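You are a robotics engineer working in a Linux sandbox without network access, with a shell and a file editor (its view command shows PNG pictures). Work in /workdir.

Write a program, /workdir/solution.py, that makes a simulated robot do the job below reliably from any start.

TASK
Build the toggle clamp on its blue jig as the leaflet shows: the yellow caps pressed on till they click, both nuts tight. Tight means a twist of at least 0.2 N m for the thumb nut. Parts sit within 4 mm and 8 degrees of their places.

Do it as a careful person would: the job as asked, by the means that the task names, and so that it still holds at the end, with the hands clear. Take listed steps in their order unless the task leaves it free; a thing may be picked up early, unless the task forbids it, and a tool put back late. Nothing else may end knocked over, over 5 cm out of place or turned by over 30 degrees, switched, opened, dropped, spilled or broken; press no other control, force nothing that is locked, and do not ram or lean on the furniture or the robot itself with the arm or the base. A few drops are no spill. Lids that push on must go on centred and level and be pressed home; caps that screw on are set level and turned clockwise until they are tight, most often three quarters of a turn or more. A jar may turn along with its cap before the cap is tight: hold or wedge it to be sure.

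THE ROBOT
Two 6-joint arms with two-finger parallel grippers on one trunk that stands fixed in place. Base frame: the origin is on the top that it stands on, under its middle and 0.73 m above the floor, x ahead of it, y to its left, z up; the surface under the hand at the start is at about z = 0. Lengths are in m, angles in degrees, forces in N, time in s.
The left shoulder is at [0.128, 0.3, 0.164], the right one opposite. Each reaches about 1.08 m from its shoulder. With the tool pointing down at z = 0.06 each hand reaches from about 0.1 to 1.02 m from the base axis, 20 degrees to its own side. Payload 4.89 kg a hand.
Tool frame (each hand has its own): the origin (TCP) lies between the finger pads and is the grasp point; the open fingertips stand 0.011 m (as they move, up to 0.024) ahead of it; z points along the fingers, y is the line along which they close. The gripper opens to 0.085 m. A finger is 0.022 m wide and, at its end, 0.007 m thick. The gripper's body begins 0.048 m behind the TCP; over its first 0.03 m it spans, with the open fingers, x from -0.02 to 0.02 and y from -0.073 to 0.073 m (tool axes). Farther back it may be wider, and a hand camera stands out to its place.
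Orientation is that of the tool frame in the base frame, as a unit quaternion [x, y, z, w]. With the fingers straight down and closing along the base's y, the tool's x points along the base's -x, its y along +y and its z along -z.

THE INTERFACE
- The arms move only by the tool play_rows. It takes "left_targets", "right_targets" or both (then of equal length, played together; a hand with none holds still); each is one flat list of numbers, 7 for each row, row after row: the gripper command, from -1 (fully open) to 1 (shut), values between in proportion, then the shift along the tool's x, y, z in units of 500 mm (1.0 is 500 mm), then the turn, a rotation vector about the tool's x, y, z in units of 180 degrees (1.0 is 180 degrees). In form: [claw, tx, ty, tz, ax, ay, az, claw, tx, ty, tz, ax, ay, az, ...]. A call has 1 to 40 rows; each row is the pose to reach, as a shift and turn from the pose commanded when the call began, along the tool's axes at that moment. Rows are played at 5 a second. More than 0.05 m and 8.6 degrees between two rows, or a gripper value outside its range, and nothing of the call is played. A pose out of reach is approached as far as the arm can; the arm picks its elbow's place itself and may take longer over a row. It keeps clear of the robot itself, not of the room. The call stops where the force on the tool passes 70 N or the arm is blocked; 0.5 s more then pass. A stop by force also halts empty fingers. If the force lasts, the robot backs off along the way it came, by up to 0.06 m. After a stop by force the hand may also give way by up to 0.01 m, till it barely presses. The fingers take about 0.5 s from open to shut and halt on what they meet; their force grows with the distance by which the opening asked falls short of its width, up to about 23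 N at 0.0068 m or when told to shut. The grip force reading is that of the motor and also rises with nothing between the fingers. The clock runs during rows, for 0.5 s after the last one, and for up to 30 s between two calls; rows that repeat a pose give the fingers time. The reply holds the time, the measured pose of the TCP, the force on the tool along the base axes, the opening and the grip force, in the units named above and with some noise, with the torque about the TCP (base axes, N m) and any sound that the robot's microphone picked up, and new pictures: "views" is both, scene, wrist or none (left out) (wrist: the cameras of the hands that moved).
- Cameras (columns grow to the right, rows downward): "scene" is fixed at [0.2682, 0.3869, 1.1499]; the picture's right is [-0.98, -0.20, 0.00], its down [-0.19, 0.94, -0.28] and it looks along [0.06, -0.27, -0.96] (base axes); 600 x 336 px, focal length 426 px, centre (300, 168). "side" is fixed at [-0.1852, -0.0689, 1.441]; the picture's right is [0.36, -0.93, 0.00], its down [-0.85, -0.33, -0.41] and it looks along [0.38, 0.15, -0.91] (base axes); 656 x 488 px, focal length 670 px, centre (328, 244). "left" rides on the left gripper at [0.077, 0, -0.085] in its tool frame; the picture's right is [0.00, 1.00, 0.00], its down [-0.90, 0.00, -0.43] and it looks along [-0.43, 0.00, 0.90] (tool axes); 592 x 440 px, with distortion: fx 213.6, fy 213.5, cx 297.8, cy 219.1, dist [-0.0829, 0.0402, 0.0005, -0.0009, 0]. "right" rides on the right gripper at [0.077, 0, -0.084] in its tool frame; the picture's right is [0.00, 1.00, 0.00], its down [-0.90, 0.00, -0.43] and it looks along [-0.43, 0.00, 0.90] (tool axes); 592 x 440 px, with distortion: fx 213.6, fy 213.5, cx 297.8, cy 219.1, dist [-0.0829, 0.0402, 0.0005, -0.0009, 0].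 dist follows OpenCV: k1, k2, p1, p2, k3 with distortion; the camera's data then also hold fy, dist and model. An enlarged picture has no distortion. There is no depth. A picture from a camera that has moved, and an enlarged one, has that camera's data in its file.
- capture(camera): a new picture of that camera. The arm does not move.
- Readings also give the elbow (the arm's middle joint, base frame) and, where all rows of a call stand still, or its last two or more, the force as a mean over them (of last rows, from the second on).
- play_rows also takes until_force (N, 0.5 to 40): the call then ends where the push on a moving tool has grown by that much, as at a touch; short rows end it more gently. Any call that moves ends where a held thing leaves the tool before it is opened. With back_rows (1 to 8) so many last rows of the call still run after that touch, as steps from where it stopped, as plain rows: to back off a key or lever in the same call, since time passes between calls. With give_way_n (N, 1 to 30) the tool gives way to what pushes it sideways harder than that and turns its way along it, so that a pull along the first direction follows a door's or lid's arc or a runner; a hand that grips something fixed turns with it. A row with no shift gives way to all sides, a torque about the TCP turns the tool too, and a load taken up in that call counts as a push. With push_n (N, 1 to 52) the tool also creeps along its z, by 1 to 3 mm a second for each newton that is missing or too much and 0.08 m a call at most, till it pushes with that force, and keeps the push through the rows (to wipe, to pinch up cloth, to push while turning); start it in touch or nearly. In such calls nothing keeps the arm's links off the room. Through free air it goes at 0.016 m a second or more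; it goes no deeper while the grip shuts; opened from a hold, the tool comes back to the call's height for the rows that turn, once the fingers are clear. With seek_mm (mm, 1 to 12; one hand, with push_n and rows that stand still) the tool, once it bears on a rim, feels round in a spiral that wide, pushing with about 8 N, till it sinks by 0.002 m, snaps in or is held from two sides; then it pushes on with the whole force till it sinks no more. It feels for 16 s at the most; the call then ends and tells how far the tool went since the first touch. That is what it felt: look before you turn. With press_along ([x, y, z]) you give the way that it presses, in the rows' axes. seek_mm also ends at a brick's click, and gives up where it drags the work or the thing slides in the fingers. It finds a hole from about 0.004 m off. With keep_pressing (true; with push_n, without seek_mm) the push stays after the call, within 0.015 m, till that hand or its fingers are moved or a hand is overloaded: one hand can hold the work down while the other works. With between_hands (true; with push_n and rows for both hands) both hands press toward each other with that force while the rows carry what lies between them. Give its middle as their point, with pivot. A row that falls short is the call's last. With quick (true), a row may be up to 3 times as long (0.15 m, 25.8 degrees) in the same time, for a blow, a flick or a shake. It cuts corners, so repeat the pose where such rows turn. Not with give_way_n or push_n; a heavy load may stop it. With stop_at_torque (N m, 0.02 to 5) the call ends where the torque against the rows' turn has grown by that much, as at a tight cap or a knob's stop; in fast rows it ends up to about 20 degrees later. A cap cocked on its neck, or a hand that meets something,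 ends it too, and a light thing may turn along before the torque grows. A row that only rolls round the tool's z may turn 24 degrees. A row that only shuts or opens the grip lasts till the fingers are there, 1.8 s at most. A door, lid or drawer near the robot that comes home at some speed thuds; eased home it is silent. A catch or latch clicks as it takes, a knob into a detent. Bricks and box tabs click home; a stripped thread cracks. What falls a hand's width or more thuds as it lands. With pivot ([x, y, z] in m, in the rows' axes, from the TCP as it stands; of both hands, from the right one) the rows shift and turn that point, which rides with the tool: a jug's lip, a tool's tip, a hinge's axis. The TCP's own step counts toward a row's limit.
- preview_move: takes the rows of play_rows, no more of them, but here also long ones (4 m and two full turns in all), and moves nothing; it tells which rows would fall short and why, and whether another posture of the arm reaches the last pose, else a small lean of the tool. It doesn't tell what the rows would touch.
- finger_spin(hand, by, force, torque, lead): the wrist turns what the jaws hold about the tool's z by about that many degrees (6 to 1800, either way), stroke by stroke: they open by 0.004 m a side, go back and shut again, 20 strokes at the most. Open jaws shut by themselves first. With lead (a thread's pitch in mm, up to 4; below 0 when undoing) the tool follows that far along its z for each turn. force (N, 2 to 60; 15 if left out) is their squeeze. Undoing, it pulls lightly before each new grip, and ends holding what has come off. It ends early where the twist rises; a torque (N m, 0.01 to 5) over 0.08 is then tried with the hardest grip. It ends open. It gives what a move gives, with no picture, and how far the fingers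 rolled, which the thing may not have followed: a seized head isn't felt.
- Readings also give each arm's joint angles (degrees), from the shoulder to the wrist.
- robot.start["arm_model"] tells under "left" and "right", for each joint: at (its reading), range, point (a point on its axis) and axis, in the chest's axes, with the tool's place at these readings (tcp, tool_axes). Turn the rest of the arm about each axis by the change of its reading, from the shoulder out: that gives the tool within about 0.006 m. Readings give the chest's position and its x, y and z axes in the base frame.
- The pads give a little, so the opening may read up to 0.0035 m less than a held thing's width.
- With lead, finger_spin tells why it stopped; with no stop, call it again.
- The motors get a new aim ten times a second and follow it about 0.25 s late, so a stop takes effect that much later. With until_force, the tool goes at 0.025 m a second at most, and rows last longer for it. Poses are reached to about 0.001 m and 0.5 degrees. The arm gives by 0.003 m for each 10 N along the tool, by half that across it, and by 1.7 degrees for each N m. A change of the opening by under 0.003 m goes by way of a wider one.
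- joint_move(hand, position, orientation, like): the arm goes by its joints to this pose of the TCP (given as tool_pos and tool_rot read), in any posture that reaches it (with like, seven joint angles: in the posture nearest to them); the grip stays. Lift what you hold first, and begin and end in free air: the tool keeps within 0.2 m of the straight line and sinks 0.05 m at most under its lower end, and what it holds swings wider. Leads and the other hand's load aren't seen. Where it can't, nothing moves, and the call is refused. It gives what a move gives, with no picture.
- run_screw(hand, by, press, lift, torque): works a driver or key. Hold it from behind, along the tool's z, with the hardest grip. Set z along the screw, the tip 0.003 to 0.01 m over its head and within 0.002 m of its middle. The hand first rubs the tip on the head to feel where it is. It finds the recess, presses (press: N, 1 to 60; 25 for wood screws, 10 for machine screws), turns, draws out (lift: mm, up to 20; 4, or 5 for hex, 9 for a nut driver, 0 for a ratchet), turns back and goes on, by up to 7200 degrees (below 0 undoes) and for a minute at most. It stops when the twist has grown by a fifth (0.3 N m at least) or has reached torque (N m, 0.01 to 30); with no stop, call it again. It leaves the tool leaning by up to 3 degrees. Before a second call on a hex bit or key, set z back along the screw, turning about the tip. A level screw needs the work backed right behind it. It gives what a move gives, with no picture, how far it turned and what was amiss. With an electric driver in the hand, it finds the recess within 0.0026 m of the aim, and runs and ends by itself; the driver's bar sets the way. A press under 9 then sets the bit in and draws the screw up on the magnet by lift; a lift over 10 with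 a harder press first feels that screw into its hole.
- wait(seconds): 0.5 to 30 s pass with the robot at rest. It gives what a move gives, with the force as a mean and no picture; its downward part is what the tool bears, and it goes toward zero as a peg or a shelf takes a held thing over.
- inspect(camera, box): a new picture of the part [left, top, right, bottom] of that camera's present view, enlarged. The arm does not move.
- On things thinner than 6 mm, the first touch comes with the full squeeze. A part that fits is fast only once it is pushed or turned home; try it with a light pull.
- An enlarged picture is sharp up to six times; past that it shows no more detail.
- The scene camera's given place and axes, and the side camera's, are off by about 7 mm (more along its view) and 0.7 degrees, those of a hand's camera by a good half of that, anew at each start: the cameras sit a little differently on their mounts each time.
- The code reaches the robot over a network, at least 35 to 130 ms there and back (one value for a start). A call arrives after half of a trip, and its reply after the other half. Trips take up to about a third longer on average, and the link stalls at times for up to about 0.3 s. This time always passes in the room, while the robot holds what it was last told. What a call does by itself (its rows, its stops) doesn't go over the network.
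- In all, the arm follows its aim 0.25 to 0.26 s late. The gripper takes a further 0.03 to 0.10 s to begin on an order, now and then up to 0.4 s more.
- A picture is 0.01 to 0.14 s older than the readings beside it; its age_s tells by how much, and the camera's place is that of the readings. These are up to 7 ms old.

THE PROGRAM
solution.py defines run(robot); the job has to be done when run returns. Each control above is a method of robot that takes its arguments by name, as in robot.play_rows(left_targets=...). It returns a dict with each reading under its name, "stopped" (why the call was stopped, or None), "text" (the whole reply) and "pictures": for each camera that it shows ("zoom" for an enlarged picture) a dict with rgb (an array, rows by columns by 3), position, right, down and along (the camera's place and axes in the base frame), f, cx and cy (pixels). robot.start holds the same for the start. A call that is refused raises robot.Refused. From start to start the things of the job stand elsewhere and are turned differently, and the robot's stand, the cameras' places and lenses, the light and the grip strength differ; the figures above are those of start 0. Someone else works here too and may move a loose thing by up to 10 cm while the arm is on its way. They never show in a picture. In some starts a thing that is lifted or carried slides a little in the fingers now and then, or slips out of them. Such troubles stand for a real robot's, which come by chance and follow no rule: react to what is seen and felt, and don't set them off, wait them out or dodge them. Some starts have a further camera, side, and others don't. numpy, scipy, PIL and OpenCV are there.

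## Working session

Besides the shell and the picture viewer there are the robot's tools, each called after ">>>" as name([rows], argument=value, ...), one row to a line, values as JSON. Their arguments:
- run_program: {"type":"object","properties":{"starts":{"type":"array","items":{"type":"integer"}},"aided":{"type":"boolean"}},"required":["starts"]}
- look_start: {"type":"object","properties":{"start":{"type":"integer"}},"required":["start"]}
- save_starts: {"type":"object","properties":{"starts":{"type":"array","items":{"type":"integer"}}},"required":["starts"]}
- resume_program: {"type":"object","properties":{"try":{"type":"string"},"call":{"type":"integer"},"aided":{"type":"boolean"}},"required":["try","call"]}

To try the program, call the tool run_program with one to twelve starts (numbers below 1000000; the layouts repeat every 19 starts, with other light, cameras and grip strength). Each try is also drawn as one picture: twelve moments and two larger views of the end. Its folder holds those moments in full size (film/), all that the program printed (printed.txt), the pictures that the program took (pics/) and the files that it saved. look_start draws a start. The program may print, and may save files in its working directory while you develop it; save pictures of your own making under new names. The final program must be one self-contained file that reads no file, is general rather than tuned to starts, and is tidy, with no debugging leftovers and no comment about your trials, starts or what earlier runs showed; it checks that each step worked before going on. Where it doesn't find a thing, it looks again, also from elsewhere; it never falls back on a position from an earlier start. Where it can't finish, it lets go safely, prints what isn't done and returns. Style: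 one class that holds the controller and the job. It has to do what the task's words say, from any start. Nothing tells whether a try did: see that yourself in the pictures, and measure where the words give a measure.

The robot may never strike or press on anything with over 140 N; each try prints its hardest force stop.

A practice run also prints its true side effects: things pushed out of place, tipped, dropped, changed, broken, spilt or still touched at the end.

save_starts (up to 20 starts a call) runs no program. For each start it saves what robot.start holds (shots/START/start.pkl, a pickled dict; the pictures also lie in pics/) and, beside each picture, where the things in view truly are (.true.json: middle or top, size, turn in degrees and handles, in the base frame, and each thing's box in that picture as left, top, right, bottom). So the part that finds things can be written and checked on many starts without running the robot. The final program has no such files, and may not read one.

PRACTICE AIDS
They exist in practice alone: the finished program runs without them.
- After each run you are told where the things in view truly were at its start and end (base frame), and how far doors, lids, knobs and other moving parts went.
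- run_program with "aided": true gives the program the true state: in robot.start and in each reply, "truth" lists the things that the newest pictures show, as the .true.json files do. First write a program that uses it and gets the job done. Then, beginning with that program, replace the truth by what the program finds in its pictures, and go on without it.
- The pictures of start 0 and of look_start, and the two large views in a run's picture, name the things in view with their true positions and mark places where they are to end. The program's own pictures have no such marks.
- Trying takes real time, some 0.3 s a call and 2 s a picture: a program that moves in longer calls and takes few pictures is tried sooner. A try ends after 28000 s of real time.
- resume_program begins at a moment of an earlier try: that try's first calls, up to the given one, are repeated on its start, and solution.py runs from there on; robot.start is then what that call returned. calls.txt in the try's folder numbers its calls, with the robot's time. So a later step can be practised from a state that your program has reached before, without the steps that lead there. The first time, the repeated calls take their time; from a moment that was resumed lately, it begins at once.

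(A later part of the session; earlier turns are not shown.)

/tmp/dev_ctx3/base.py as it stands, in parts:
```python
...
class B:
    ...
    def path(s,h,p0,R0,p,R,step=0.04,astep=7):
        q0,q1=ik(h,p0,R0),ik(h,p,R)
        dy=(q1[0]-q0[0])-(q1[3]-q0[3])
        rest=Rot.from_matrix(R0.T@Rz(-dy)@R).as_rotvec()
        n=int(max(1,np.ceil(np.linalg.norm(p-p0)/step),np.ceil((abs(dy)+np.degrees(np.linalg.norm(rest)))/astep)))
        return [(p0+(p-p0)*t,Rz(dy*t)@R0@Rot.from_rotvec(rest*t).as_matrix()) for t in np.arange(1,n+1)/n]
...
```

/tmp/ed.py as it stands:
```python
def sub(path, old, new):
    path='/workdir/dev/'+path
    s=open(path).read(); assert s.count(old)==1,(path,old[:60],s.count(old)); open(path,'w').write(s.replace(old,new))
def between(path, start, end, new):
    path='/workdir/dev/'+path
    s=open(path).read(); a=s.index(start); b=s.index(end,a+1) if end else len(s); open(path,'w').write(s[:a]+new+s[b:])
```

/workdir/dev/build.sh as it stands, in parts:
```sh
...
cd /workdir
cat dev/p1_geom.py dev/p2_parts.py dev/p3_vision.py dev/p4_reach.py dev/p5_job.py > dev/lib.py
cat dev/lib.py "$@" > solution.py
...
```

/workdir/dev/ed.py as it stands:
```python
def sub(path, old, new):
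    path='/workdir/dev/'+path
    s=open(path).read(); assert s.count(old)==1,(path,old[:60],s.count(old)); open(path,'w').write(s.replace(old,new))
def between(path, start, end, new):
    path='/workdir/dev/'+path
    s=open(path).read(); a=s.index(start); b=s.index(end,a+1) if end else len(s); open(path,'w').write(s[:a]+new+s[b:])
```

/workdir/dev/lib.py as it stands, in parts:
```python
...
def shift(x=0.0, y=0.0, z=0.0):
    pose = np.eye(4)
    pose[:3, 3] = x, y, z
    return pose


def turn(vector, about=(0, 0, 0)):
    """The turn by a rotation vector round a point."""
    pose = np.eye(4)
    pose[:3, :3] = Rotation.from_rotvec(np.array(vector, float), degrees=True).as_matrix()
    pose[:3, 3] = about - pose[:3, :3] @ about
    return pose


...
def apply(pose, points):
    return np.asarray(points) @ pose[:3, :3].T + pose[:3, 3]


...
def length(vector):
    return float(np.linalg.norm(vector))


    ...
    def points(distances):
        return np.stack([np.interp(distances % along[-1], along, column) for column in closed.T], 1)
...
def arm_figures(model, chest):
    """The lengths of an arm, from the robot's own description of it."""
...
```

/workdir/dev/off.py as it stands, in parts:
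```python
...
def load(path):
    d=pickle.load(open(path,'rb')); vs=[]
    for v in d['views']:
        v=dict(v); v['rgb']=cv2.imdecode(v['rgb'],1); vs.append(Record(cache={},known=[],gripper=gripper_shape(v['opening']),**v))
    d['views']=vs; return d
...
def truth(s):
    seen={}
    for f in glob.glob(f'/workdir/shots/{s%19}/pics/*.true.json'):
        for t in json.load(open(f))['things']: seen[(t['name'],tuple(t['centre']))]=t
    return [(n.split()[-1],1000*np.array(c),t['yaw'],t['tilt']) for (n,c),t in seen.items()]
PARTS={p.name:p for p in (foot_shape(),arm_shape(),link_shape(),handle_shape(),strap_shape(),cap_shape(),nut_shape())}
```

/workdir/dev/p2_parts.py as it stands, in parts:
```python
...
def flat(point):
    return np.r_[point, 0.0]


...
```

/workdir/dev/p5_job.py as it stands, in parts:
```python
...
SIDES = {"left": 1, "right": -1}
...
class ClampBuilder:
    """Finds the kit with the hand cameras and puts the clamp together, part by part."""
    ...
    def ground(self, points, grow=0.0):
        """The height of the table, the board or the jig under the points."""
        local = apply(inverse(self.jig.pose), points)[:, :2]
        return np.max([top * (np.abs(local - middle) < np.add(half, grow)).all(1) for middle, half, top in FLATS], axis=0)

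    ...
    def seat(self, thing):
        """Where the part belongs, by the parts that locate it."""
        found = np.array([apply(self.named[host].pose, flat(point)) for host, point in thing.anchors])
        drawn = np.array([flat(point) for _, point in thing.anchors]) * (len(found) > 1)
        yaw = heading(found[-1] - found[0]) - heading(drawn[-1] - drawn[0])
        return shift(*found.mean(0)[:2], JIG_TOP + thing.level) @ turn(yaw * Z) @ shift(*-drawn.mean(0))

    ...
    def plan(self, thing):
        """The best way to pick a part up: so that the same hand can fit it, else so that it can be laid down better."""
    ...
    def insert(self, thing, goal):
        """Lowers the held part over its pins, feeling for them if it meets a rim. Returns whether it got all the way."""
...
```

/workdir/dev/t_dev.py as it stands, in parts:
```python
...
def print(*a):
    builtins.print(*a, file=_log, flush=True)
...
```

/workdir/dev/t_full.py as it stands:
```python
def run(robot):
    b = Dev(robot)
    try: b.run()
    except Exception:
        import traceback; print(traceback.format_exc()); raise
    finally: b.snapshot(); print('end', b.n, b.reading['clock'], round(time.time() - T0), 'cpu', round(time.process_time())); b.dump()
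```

View /workdir/tmp/v.png

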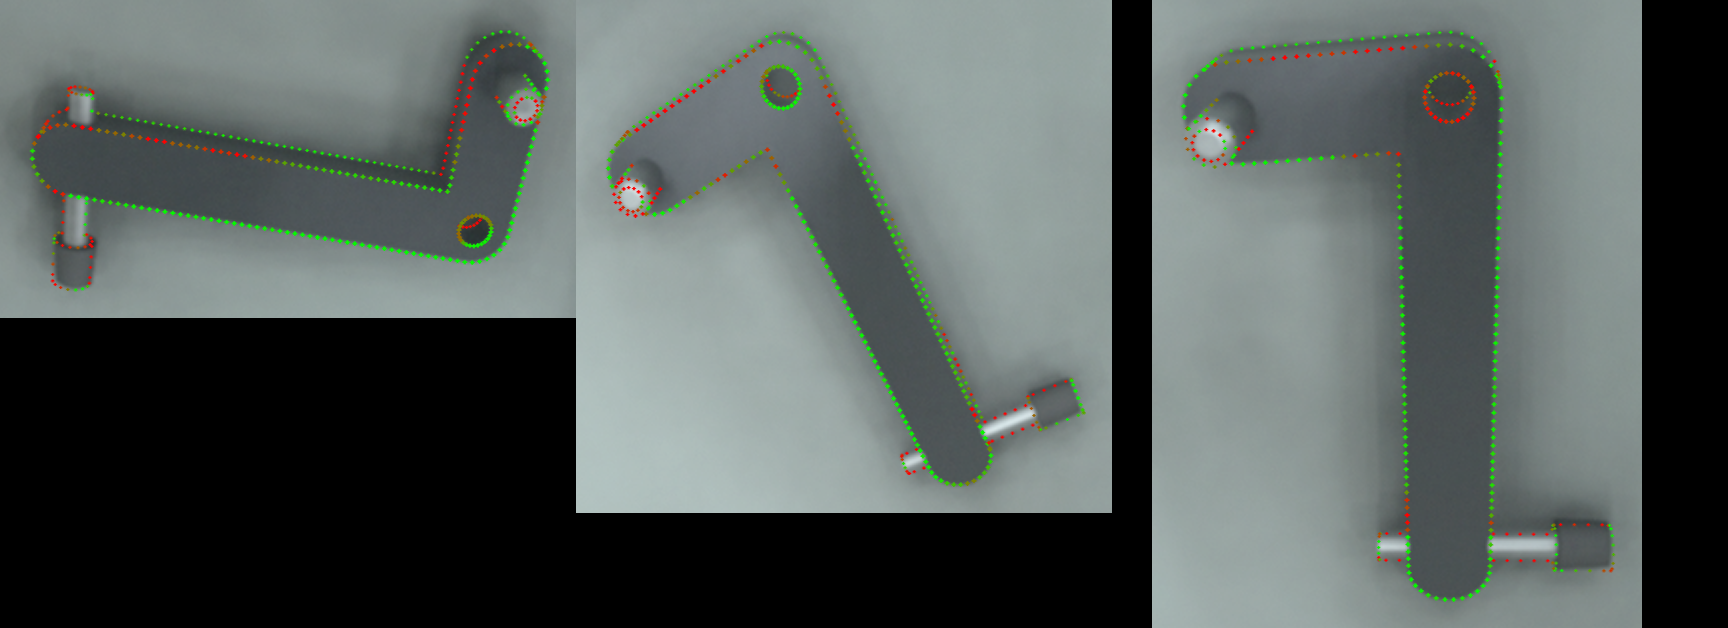

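```bash
cd /workdir/dev; cat > o_map.py <<'E'
from off import *
import multiprocessing as mp
s=int(sys.argv[1]); name=sys.argv[2]
poses,jig=pickle.load(open(f'../tmp/stock{s}.pkl','rb')); b=ClampBuilder(Record(start=pickle.load(open(f'../shots/{s}/start.pkl','rb')))); b.jig.pose=jig
t=b.named[name]; part=t.part
def one(c):
    p=shift(*c)@turn(float(sys.argv[3])*Z)@shift(*-part.centre); pts=apply(p,part.points[::5]); g=b.ground(pts)
    if g.max()!=g.min() or min(cdist(pts[:,:2],[b.arm[h].base[:2]]).min() for h in SIDES)<76: return '  .'
    t.pose=shift(z=g.max()-pts[:,2].min())@p; pl=b.plan(t)
    return '  X' if pl is None else f'{pl.cost:3.0f}'
print({h:b.arm[h].base for h in SIDES},jig[:3,3])
xs=range(190,59,-20); ys=range(-480,-139,30)
with mp.Pool(2) as P: R=P.map(one,[(x,y) for x in xs for y in ys])
print('    ',*[f'{-y:3d}' for y in ys])
for i,x in enumerate(xs): print(f'{x:4d}',*R[i*len(ys):(i+1)*len(ys)])
E
OMP_NUM_THREADS=1 python3 o_map.py 2 "right nut" 0;  OMP_NUM_THREADS=1 python3 o_map.py 2 "strap" 0; python3 - <<'E'
import sys; sys.path.insert(0,'/workdir/dev')
from off import *
P=[(n,c[:2].round().tolist(),round(min(length(c[:2]-(0,300)),length(c[:2]-(0,-300))))) for s in range(19) for n,c,y,t in truth(s) if n in PARTS]
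print(sorted(P,key=lambda p:p[2])[:8], sorted(P,key=lambda p:p[1][0])[:5], sorted(P,key=lambda p:-p[1][0])[:5])
E
```

```text
{'left': array([ 60.1, 419.9, 163.9]), 'right': array([  60.1, -420.1,  163.9])} [313.12   0.05  25.  ]
{'left': array([ 60.1, 419.9, 163.9]), 'right': array([  60.1, -420.1,  163.9])} [313.12   0.05  25.  ]
[('cap', [82.0, -175.0], 149), ('cap', [83.0, -152.0], 170), ('foot', [179.0, 306.0], 179), ('foot', [176.0, 338.0], 180), ('link', [182.0, 323.0], 183), ('strap', [177.0, -251.0], 184), ('foot', [184.0, 316.0], 185), ('nut', [184.0, -262.0], 188)] [('cap', [82.0, -175.0], 149), ('cap', [83.0, -152.0], 170), ('cap', [137.0, 104.0], 239), ('cap', [140.0, -43.0], 293), ('cap', [147.0, -167.0], 198)] [('cap', [579.0, -57.0], 628), ('handle', [572.0, -322.0], 572), ('handle', [570.0, -181.0], 582), ('strap', [561.0, 102.0], 595), ('link', [557.0, 47.0], 612)]multiprocessing.pool.RemoteTraceback: 
"""
Traceback (most recent call last):
  File "/workdir/dev/o_map.py", line 9, in one
    t.pose=shift(z=g.max()-pts[:,2].min())@p; pl=b.plan(t)
                                                 ~~~~~~^^^
  File "/workdir/dev/lib.py", line 1319, in plan
    part, seat = thing.part, self.seat(thing)
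                             ~~~~~~~~~^^^^^^^
  File "/workdir/dev/lib.py", line 1052, in seat
    found = np.array([apply(self.named[host].pose, flat(point)) for host, point in thing.anchors])
                      ~~~~~^^^^^^^^^^^^^^^^^^^^^^^^^^^^^^^^^^^^
  File "/workdir/dev/lib.py", line 40, in apply
    return np.asarray(points) @ pose[:3, :3].T + pose[:3, 3]
                                ~~~~^^^^^^^^
TypeError: 'NoneType' object is not subscriptable
"""

The above exception was the direct cause of the following exception:

Traceback (most recent call last):
  File "/workdir/dev/o_map.py", line 13, in <module>
    with mp.Pool(2) as P: R=P.map(one,[(x,y) for x in xs for y in ys])
                            ~~~~~^^^^^^^^^^^^^^^^^^^^^^^^^^^^^^^^^^^^^
TypeError: 'NoneType' object is not subscriptable
multiprocessing.pool.RemoteTraceback: 
"""
Traceback (most recent call last):
  File "/workdir/dev/o_map.py", line 9, in one
    t.pose=shift(z=g.max()-pts[:,2].min())@p; pl=b.plan(t)
                                                 ~~~~~~^^^
  File "/workdir/dev/lib.py", line 1319, in plan
    part, seat = thing.part, self.seat(thing)
                             ~~~~~~~~~^^^^^^^
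  File "/workdir/dev/lib.py", line 1052, in seat
    found = np.array([apply(self.named[host].pose, flat(point)) for host, point in thing.anchors])
                      ~~~~~^^^^^^^^^^^^^^^^^^^^^^^^^^^^^^^^^^^^
  File "/workdir/dev/lib.py", line 40, in apply
    return np.asarray(points) @ pose[:3, :3].T + pose[:3, 3]
                                ~~~~^^^^^^^^
TypeError: 'NoneType' object is not subscriptable
"""

The above exception was the direct cause of the following exception:

Traceback (most recent call last):
  File "/workdir/dev/o_map.py", line 13, in <module>
    with mp.Pool(2) as P: R=P.map(one,[(x,y) for x in xs for y in ys])
                            ~~~~~^^^^^^^^^^^^^^^^^^^^^^^^^^^^^^^^^^^^^
TypeError: 'NoneType' object is not subscriptable
```

```bash
cd /workdir/dev; cat > /tmp/e.py <<'E'
import sys; sys.path.insert(0,'/workdir/dev')
from ed import *
sub('p5_job.py','''        found = np.array([apply(self.named[host].pose, flat(point)) for host, point in thing.anchors])
''','''        hosts = [(self.named[host], flat(point)) for host, point in thing.anchors]
        found = np.array([apply(host.pose if host.fitted else self.seat(host), point) for host, point in hosts])
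''')
sub('p5_job.py','''        drawn = np.array([flat(point) for _, point in thing.anchors]) * (len(found) > 1)''','''        drawn = np.array([point for _, point in hosts]) * (len(hosts) > 1)''')
E
python3 /tmp/e.py; ./build.sh dev/t_dev.py dev/t_full.py; sed -i 's/xs=range(190,59,-20); ys=range(-480,-139,30)/xs=range(230,99,-20); ys=range(-510,-269,30)/' o_map.py; export OMP_NUM_THREADS=1; python3 o_map.py 2 "right nut" 0; python3 o_map.py 2 "strap" 0; python3 - <<'E'
import sys; sys.path.insert(0,'/workdir/dev')
from off import *
P=[]
for s in range(19):
    st=pickle.load(open(f'../shots/{s}/start.pkl','rb')); B=[arm_figures(st['arm_model'][h],np.array(st['chest position'])).base[:2] for h in SIDES]
    P+=[(s,n,c[:2].round().tolist(),round(min(length(c[:2]-b) for b in B))) for n,c,y,t in truth(s) if n in PARTS]; print(s,B[0].round(),end='; ')
print(sorted(P,key=lambda p:p[3])[:10])
E
```

```text
{'left': array([ 60.1, 419.9, 163.9]), 'right': array([  60.1, -420.1,  163.9])} [313.12   0.05  25.  ]
     510 480 450 420 390 360 330 300 270
 230  17  17   2   .   3   3   3   3   2
 210  17  19   8   .   .   .   .   .   .
 190  22  22  24  25  24  22  22  22  20
 170  22  27  35   X  35  27  22  22  17
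 150  26   X   X   X   X   X  26  22  17
 130  35   X   .   .   .   X  35  22  19
 110   X   .   .   .   .   .   X  25  22
{'left': array([ 60.1, 419.9, 163.9]), 'right': array([  60.1, -420.1,  163.9])} [313.12   0.05  25.  ]
     510 480 450 420 390 360 330 300 270
 230   7   8   3  23   .   .   .   .   .
 210   8  10  12  18   .   .   .   .   .
 190  14  15  15  15   .   .   .   .   .
 170  14  16   .   .   .   .   .   .   .
 150  16   .   .   .   .   .  28  28  24
 130  30   .   .   .   .   .  42  40  40
 110   X   .   .   .   .   .   X   X   X
0 [ 60. 420.]; 1 [ 60. 420.]; 2 [ 60. 420.]; 3 [ 60. 420.]; 4 [ 60. 420.]; 5 [ 60. 420.]; 6 [ 60. 420.]; 7 [ 60. 420.]; 8 [ 60. 420.]; 9 [ 60. 420.]; 10 [ 60. 420.]; 11 [ 60. 420.]; 12 [ 60. 420.]; 13 [ 60. 420.]; 14 [ 60. 420.]; 15 [ 60. 420.]; 16 [ 60. 420.]; 17 [ 60. 420.]; 18 [ 60. 420.]; [(0, 'link', [186.0, 391.0], 129), (17, 'nut', [187.0, -365.0], 138), (8, 'foot', [176.0, 338.0], 142), (12, 'cap', [195.0, -370.0], 144), (14, 'nut', [197.0, -351.0], 153), (13, 'link', [182.0, 323.0], 156), (11, 'foot', [184.0, 316.0], 162), (6, 'foot', [179.0, 306.0], 165), (16, 'nut', [203.0, -336.0], 166), (16, 'foot', [215.0, 349.0], 170)]/workdir/dev/lib.py:1285: RuntimeWarning: invalid value encountered in arccos
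  lean = np.degrees(np.arccos(min(1.0, -tool[2, 2])))
/workdir/dev/lib.py:1285: RuntimeWarning: invalid value encountered in arccos
  lean = np.degrees(np.arccos(min(1.0, -tool[2, 2])))
```

```bash
cd /workdir; ls dev; wc -l dev/p*.py; cat dev/build.sh; cat dev/t_final.py
```

```text
base.py
build.sh
e1.py
ed.py
lg
lg2
lib.py
m_jig.py
m_jig2.py
m_parts.py
measure.py
mkstate.py
mont.py
msh.py
o_bench.py
o_cal.py
o_cand.py
o_cmp.py
o_det.py
o_det2.py
o_e.py
o_fix.py
o_map.py
o_mask.py
o_mc.py
o_near.py
o_np.py
o_nut.py
o_plan.py
o_r.py
o_refit.py
o_replay.py
o_rests.py
o_right.py
o_self.py
o_w.py
o_x.py
o_y.py
o_z.py
odd
off.py
p1_geom.py
p2_parts.py
p3_vision.py
p4_reach.py
p5_job.py
t_a.py
t_b.py
t_dev.py
t_drop.py
t_final.py
t_full.py
t_prev.py
t_res.py
t_state.py
t_survey.py
t_torque.py
util.py
v.py
  194 dev/p1_geom.py
  181 dev/p2_parts.py
  296 dev/p3_vision.py
  150 dev/p4_reach.py
  809 dev/p5_job.py
 1630 total
#!/bin/sh
cd /workdir
cat dev/p1_geom.py dev/p2_parts.py dev/p3_vision.py dev/p4_reach.py dev/p5_job.py > dev/lib.py
cat dev/lib.py "$@" > solution.py
python3 -c "import ast;ast.parse(open('/workdir/solution.py').read())"


def run(robot):
    ClampBuilder(robot).run()
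```

```bash
cd /workdir; cat dev/p1_geom.py dev/p2_parts.py
```

```text
"""Builds the toggle clamp on its jig. Lengths are in mm, angles in degrees, poses are 4x4 matrices."""
import functools
import itertools
import re
from types import SimpleNamespace as Record

import cv2
import numpy as np
from scipy.spatial import cKDTree
from scipy.spatial.distance import cdist
from scipy.spatial.transform import Rotation

X, Y, Z = np.eye(3)


# ---------------------------------------------------------------- poses

def shift(x=0.0, y=0.0, z=0.0):
    pose = np.eye(4)
    pose[:3, 3] = x, y, z
    return pose


def turn(vector, about=(0, 0, 0)):
    """The turn by a rotation vector round a point."""
    pose = np.eye(4)
    pose[:3, :3] = Rotation.from_rotvec(np.array(vector, float), degrees=True).as_matrix()
    pose[:3, 3] = about - pose[:3, :3] @ about
    return pose


def inverse(pose):
    back = np.eye(4)
    back[:3, :3] = pose[:3, :3].T
    back[:3, 3] = -pose[:3, :3].T @ pose[:3, 3]
    return back


def apply(pose, points):
    return np.asarray(points) @ pose[:3, :3].T + pose[:3, 3]


def rotation_vector(pose):
    return Rotation.from_matrix(pose[:3, :3]).as_rotvec(degrees=True)


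def unit(vectors):
    return vectors / np.maximum(np.linalg.norm(vectors, axis=-1, keepdims=True), 1e-9)


def length(vector):
    return float(np.linalg.norm(vector))


def angle_between(a, b):
    return float(np.degrees(np.arctan2(length(np.cross(a, b)), np.dot(a, b))))


def heading(vector):
    return float(np.degrees(np.arctan2(vector[1], vector[0])))


def wrap(angle):
    return (angle + 180) % 360 - 180


def ramp(value, low, high):
    return np.clip((value - low) / (high - low), 0, 1)


def placed_at(pose, point):
    """The pose's orientation at another point."""
    moved = pose.copy()
    moved[:3, 3] = point
    return moved


# ---------------------------------------------------------------- shapes

def circle(centre, radius):
    angles = np.linspace(0, 2 * np.pi, 40, endpoint=False)
    return np.asarray(centre, float) + radius * np.c_[np.cos(angles), np.sin(angles)]


def rounded(corners, radii):
    """A polygon with filleted corners."""
    corners = np.asarray(corners, float)
    points = []
    for before, corner, after, radius in zip(np.roll(corners, 1, 0), corners, np.roll(corners, -1, 0),
                                             np.broadcast_to(radii, len(corners))):
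        if radius == 0:
            points.append(corner)
            continue
        a, b = unit(before - corner), unit(after - corner)
        half = np.arccos(a @ b) / 2
        centre = corner + unit(a + b) * radius / np.sin(half)
        first, last = (heading(corner + side * radius / np.tan(half) - centre) for side in (a, b))
        angles = np.radians(first + wrap(last - first) * np.linspace(0, 1, 10))
        points.extend(centre + radius * np.c_[np.cos(angles), np.sin(angles)])
    return np.array(points)


def rectangle(x0, x1, y0, y1, radii=0):
    return rounded([(x0, y0), (x1, y0), (x1, y1), (x0, y1)], radii)


def bar(joints, width, round_ends=True):
    """The outline of a flat bar along a line of joints, rounded outside each bend."""
    joints, half = np.array(joints, float), width / 2
    ways = unit(np.diff(joints, axis=0))
    if round_ends:
        joints[[0, -1]] += half * np.array([-ways[0], ways[-1]])
    into, out = np.vstack([ways[:1], ways]), np.vstack([ways, ways[-1:]])
    mitres = half * (into + out)[:, ::-1] * [1, -1] / (1 + (into * out).sum(1))[:, None]
    bends = np.sign(into[:, 0] * out[:, 1] - into[:, 1] * out[:, 0])
    right, left = half * (bends > 0), half * (bends < 0)
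    right[[0, -1]] = left[[0, -1]] = 0.999 * half * round_ends
    return rounded(np.vstack([joints + mitres, (joints - mitres)[::-1]]), np.r_[right, left[::-1]])


def resample(outline, spacing):
    """Evenly spaced points on a closed outline, and its direction at each."""
    closed = np.vstack([outline, outline[:1]])
    along = np.r_[0, np.cumsum(np.linalg.norm(np.diff(closed, axis=0), axis=1))]
    count = max(14, int(along[-1] / spacing))
    at = (np.arange(count) + 0.5) * along[-1] / count

    def points(distances):
        return np.stack([np.interp(distances % along[-1], along, column) for column in closed.T], 1)
    return points(at), unit(points(at + 0.4) - points(at - 0.4))


def prism(outline, z0, z1, holes=(), rims=(0.4, 1.0), sides=0.7, frame=np.eye(4), spacing=2.0):
    """An extruded outline. rims and sides tell how well its lower and upper rim and its side edges show."""
    low, high = np.r_[outline.min(0), z0], np.r_[outline.max(0), z1]
    mask = np.zeros(np.ceil((high - low)[1::-1] * 4).astype(int) + 1, np.uint8)
    rings = [outline] + [circle(centre, radius) for centre, radius in holes]
    for ring, value in zip(rings, [1] + [0] * len(holes)):
        cv2.fillPoly(mask, [np.round((ring - low[:2]) * 64).astype(np.int32)], value, shift=4)
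    mask = cv2.erode(mask, np.ones((3, 3), np.uint8), borderValue=0)
    edges = [np.zeros((0, 7))]
    for ring in rings:
        points, ways = resample(ring, spacing if ring is outline else spacing / 2)
        for z, weight in zip((z0, z1), rims):
            if weight:
                level = np.ones((len(points), 1))
                edges.append(np.c_[apply(frame, np.c_[points, z * level]),
                                   np.c_[ways, 0 * level] @ frame[:3, :3].T, weight * level])
    return Record(outline=outline, low=low, high=high, mask=mask > 0, frame=frame, back=inverse(frame),
                  edges=np.vstack(edges), sides=sides, spacing=spacing)


def pin(centre, radius, z0, z1, chamfer, sides=0.7):
    """A round pin with a chamfered tip."""
    return [prism(circle(centre, radius), z0, z1 - chamfer, rims=(0, 0.5), sides=sides),
            prism(circle(centre, radius - chamfer), z1 - chamfer, z1, rims=(0, 0.5), sides=0)]


def hidden(solids, pose, points, eye):
    """Which of the points a body at this pose hides from the eye."""
    result = np.zeros(len(points), bool)
    back = inverse(pose)
    for solid in solids:
        if solid.high[2] - solid.low[2] < 1:
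            continue
        start = apply(solid.back @ back, points)
        way = apply(solid.back @ back, eye) - start
        way[np.abs(way) < 1e-6] = 1e-6
        a, b = (solid.low + 0.2 - start) / way, (solid.high - 0.2 - start) / way
        enter, leave = np.maximum(np.minimum(a, b).max(1), 0), np.minimum(np.maximum(a, b).min(1), 1)
        meet = np.flatnonzero((enter < leave) & ~result)
        steps = enter[meet, None] + (leave - enter)[meet, None] * np.linspace(0, 1, 14)
        cells = ((start[meet, None, :2] + steps[..., None] * way[meet, None, :2] - solid.low[:2]) * 4 + 0.5).astype(int)
        result[meet] = solid.mask[cells[..., 1], cells[..., 0]].any(1)
    return result


def all_edges(solids, eye):
    """Rows of point, direction and weight: the rims, and the side edges that stand out from this eye."""
    edges = []
    for solid in solids:
        edges.append(solid.edges)
        if solid.sides:
            ways = np.roll(solid.outline, -1, 0) - solid.outline
            sight = apply(solid.back, eye)[:2] - solid.outline
            facing = ways[:, 0] * sight[:, 1] > ways[:, 1] * sight[:, 0]
            height = solid.high[2] - solid.low[2]
            count = max(1, int(height / solid.spacing / 1.5))
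            levels = solid.low[2] + (np.arange(count) + 0.5) * height / count
            points = [(*corner, z) for corner in solid.outline[facing != np.roll(facing, 1)] for z in levels]
            if points:
                edges.append(np.c_[apply(solid.frame, points),
                                   np.tile([*solid.frame[:3, 2], solid.sides], (len(points), 1))])
    return np.vstack(edges)


# ---------------------------------------------------------------- the kit
# Parts are drawn as they lie in the finished clamp: the origin is the left stud, z = 0 is a part's underside.

LEFT_STUD, RIGHT_STUD, ARM_PIN, LINK_PIN = np.array([(0.0, 0.0), (75.0, 0.0), (22.0, 30.0), (62.0, 42.0)])
ARM_END, HANDLE_END = np.array([(-79.2, 68.9), (147.5, 118.9)])
BORE = 4.25
BOARD_TOP, JIG_TOP = 10.0, 25.0


def painted(colour, solid):
    solid.colour = colour
    return solid


def body_points(solid, spacing):
    """Points all over a solid's surface, and rows of point and normal for its faces, well away from their rims."""
    low, high = solid.low, solid.high
    depth = cv2.distanceTransform(np.pad(solid.mask, 1).astype(np.uint8), cv2.DIST_L2, 3)[1:-1, 1:-1] / 4
    rows, columns = np.mgrid[spacing * 2:len(depth):spacing * 4, spacing * 2:depth.shape[1]:spacing * 4]
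    grid, depth = np.c_[columns.ravel(), rows.ravel()] / 4 + low[:2], depth[rows, columns].ravel()
    (rim, ways), inner = resample(solid.outline, spacing), grid[depth > min(2.5, depth.max() / 2)]

    def layer(points, z):
        return apply(solid.frame, np.c_[points, np.full(len(points), z)])
    surface = [layer(rim, z) for z in np.linspace(low[2], high[2], 2 + int((high[2] - low[2]) / spacing))]
    surface += [layer(grid[depth > 0], z) for z in (low[2], high[2])]
    outward = np.sign(cv2.contourArea(solid.outline.astype(np.float32), oriented=True)) * np.cross(np.c_[ways, 0 * ways[:, 0]], Z)
    faces = [(layer(inner, high[2]), Z), (layer(inner, low[2]), -Z), (layer(rim, (low[2] + high[2]) / 2), outward)]
    return np.vstack(surface), np.vstack([np.c_[points, np.broadcast_to(normals @ solid.frame[:3, :3].T, points.shape)]
                                          for points, normals in faces])


def shape(name, solids, period=360, leans=(), falls=(), grips=(), grain=24, spacing=2):
    """A rigid thing that looks the same when turned by period (0: round). It may lie leaning, or fallen over.

    grain is the contrast that its surface may show.
    """
    surfaces, probes = [], {}
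    for solid in solids:
        surface, faces = body_points(solid, spacing)
        surfaces.append(surface)
        if hasattr(solid, "colour"):
            probes[solid.colour] = faces
    points = np.vstack(surfaces)
    centre = (points.min(0) + points.max(0)) / 2
    return Record(name=name, solids=solids, period=period, points=points, probes=probes, centre=centre,
                  radius=np.linalg.norm(points - centre, axis=1).max(), grips=grips, grain=grain,
                  leans=[0 * Z, *leans], falls=list(falls),
                  symmetries=np.array([turn(angle * Z, centre) for angle in range(0, 360, period or 30)]))


def grip(point, along, width, depth, fits=True, roll=0):
    """Jaws shut on a width round a point, camera along a heading, tips depth past it. fits: good for fitting."""
    frame = shift(*point) @ turn(along * Z) @ turn((180 + roll) * X)
    return Record(frame=frame, width=width, depth=depth, fits=fits)


def pin_grips(centre, top):
    """Grips from all sides on a round pin, which serve to move a part out of a tight spot."""
    return [grip((*centre, top - 6), along, 7.8, 6, fits=False) for along in range(0, 180, 30)]


def face_grip(point, thickness):
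    """A grip on the upper and lower face, which serves to turn a part that lies on its side."""
    return grip(point, 0, thickness, 6, fits=False, roll=90)


def flat(point):
    return np.r_[point, 0.0]


def jig_shape():
    outlines = [rectangle(-16, 91, -42, 13), bar([ARM_END, LEFT_STUD, ARM_PIN], 18), bar([RIGHT_STUD, LINK_PIN], 18),
                bar([ARM_PIN, LINK_PIN, HANDLE_END], 18), rectangle(-25, 45, 109, 121)]
    marks = [prism(outline, 0.3, 0.3, rims=(0, 1), sides=0, spacing=3) for outline in outlines]
    for mark in marks:
        for other in outlines:
            if other is not mark.outline:
                mark.edges = mark.edges[[cv2.pointPolygonTest(other.astype(np.float32), tuple(edge[:2]), True) < -1
                                         for edge in mark.edges]]
    plate = prism(rectangle(-104.4, 164.3, -59.5, 134.3, 9.8), BOARD_TOP - JIG_TOP, 0, rims=(0, 0.4), sides=0, spacing=8)
    posts = [(-19.45, -25, 3, 9), (94.45, -25, 3, 9), (-8, -45.35, 3, 9), (83, -45.35, 3, 9), (40, 16.3, 3, 4.7),
             (86, 16.3, 3, 4.7), (-72.2, 46.4, 3, 12), (-55.9, 65.1, 3, 12), (50.15, 38.35, 3, 11), (73.8, 45.6, 3, 11),
             (22, 30, 5.7, 4.2), (62, 42, 5.7, 5), (-64, 55.8, 7, 5), (138.5, 110.6, 7, 14.8)]
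    return shape("jig", [painted("blue", plate)] + marks + [prism(circle((x, y), radius), 0, top, rims=(0, 0), sides=0)
                                                            for x, y, radius, top in posts], spacing=3)


def labels_shape():
    """The yellow labels on the board and on the jig, hatched so that their print counts among their edges."""
    return Record(solids=[prism(rectangle(x0, x1, y - half, y + half), z, z, rims=(0, 1), sides=0, spacing=4)
                          for x0, x1, y, z, widest in ((-35, 95, -88, BOARD_TOP - JIG_TOP, 7), (-25, 45, 115, 0.3, 6))
                          for half in np.linspace(0.6, widest, 6)])


def foot_shape():
    plate = prism(rectangle(-15.9, 90.9, -36.3, 12.9, (0, 0, 8, 8)), 0, 4.9)
    plate.edges = plate.edges[plate.edges[:, 1] > -36]
    flange = prism(rectangle(-15.9, 90.9, 0, 28, (0, 0, 1.5, 1.5)), 35.9, 41.9, rims=(1, 1), frame=turn(90 * X),
                   holes=[((3, 17), 3.4), ((72, 17), 3.4)])
    studs = pin(LEFT_STUD, 3.95, 5, 45, 1.1) + pin(RIGHT_STUD, 3.95, 5, 45, 1.1)
    return shape("foot", [painted("steel", plate), flange] + studs, leans=[11 * X, -11 * X, 7 * Y, -7 * Y],
                 falls=[90 * X, 157 * X, -103 * X, 90 * Y, -90 * Y],
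                 grips=[grip((x, -38.9, 18), 0, 6, 9) for x in (37.5, 25, 50)]
                 + [grip((x, -38.9, 18), 0, 6, 9, fits=False) for x in (-6, 81)] + [face_grip((37.5, 4, 2.5), 5)]
                 + [grip((37.5, -14.5, 4), 0, 54.8, 6, fits=False)]
                 + pin_grips(LEFT_STUD, 40) + pin_grips(RIGHT_STUD, 40))


def arm_shape():
    way = unit(ARM_END)
    bolt = shift(*(ARM_END - 1.2 * way), 6.3) @ turn((heading(way) + 90) * Z) @ turn(90 * Y)
    solids = [painted("black", prism(bar([ARM_END, LEFT_STUD, ARM_PIN], 18), 0, 12, holes=[(LEFT_STUD, BORE)])),
              *pin(ARM_PIN, 3.9, 12, 30.7, 1.35), prism(circle((0, 0), 2.9), -15.8, 23.6, rims=(0.3, 0), sides=0.3, frame=bolt),
              prism(circle((0, 0), 5), 23.6, 36.2, rims=(0.3, 0.3), sides=0.3, frame=bolt)]
    return shape("arm", solids, falls=[(139, -73, 0), (3, -171, 0), (-98, 43, 0), (82, -39, 0)],
                 grips=[grip((*(along * way), 6), heading(-way), 18, 4.3) for along in (38, 50, 62)]
                 + [face_grip((*(45 * way), 6), 12)] + pin_grips(ARM_PIN, 30))


def link_shape():
    way, middle = unit(LINK_PIN - RIGHT_STUD), (LINK_PIN + RIGHT_STUD) / 2
    solids = [painted("yellow", prism(bar([RIGHT_STUD, LINK_PIN], 18), 0, 12, holes=[(RIGHT_STUD, BORE)])),
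              *pin(LINK_PIN, 3.9, 12, 30.7, 1.35)]
    return shape("link", solids, falls=[90 * flat(way), -90 * flat(way), (156, 33, 0)],
                 grips=[grip((*(middle - back * way), 6), heading(-way), 18, 4.3) for back in (2, 7)]
                 + [grip((*middle, 6), heading(way) + 90, 62, 4.3, fits=False), face_grip((*(middle - 8 * way), 6), 12)]
                 + pin_grips(LINK_PIN, 30))


def handle_shape():
    way = unit(HANDLE_END - LINK_PIN)
    neck = shift(*LINK_PIN) @ turn(heading(way) * Z)
    plate = prism(bar([ARM_PIN, LINK_PIN, LINK_PIN + 38 * way], 18), 2, 12, holes=[(ARM_PIN, BORE), (LINK_PIN, BORE)])
    plate.edges = plate.edges[(plate.edges[:, :2] - LINK_PIN) @ way < 27]
    sleeve = prism(rectangle(28.2, 114.9, -10.8, 10.8, 3.5), 2.5, 11.3, rims=(0.4, 0.6), sides=0, frame=neck)
    return shape("handle", [painted("steel", plate), painted("red", sleeve)], falls=[180 * X, (67, 60, 0), (-72, -52, 0)],
                 grips=[grip((*(LINK_PIN + along * way), 7), heading(-way), 21.7, 4.8) for along in (34, 44)]
                 + [face_grip((*(LINK_PIN + 40 * way), 7), 8.8)])


def strap_shape():
    holes = [(LEFT_STUD, BORE), (RIGHT_STUD, BORE)]
    solids = [painted("steel", prism(bar([LEFT_STUD, RIGHT_STUD], 19), 10.2, 16.2, holes=holes, rims=(0.6, 1)))]
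    solids += [prism(circle(hole[0], 8), 0.4, 10.2, holes=[hole], rims=(0.5, 0)) for hole in holes]
    return shape("strap", solids, period=180, leans=[8 * Y], falls=[180 * X, 87 * X],
                 grips=[grip((x, 0, 13.2), 0, 19, 6) for x in (42, 33)]
                 + [face_grip((37.5, 0, 13.2), 6), grip((37.5, 0, 11.7), 0, 19, 0, fits=False)])


def cap_shape():
    solids = [prism(circle((0, 0), 8), 0, 11, holes=[((0, 0), 4.1)], rims=(0.6, 0), sides=1, spacing=1.2),
              painted("yellow", prism(circle((0, 0), 8), 1, 11, rims=(0, 1), sides=0, spacing=1.2)),
              prism(circle((0, 0), 6), 11, 12.5, rims=(0, 0.4), sides=0, spacing=1.2)]
    return shape("cap", solids, period=0, falls=[90 * X, 180 * X, 45 * X], grips=[grip((0, 0, 6), 0, 16, 4.3)])


def nut_shape():
    solids = [painted("yellow", prism(circle((0, 0), 12.85), 3.7, 14, holes=[((0, 0), BORE)], spacing=1.5)),
              prism(circle((0, 0), 8), 0, 3.7, holes=[((0, 0), 4.8)], rims=(0.7, 0), spacing=1.5)]
    return shape("nut", solids, period=0, falls=[25 * X, 50 * X, 90 * X, 180 * X], grain=55,
                 grips=[grip((0, 0, 9), 0, 26, 5.5), grip((0, 0, 1.8), 0, 16, 1.2, fits=False, roll=180)])


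def tip_reach(opening):
    """How far the fingertips stand ahead of the TCP."""
    return np.sqrt(57 ** 2 - (opening / 2 - 5.5) ** 2) - 32.85


@functools.lru_cache(maxsize=None)
def gripper_shape(opening):
    """The fingers, their links and the palm in the tool frame, for an opening in whole mm."""
    tip, inner = tip_reach(opening), opening / 2
    upright = np.array([[0, 0, 1, 0], [1, 0, 0, 0], [0, 1, 0, 0], [0, 0, 0, 1.0]])
    pieces = [(rectangle(inner, inner + 7, tip - 38, tip), 11), (rectangle(inner + 6, inner + 13.5, tip - 38, tip - 6), 8),
              (np.array([(inner - 0.5, tip - 38), (inner + 15, tip - 37), (inner + 31, tip - 44),
                         (max(inner + 31, 62), -75), (1, -75), (1, -55)]), 20), (rectangle(0, 37, -85, -48), 20)]
    return shape("gripper", [prism(outline * [side, 1], -half, half, rims=(0, 0), sides=0, frame=upright)
                             for outline, half in pieces for side in (1, -1)], spacing=3)
```

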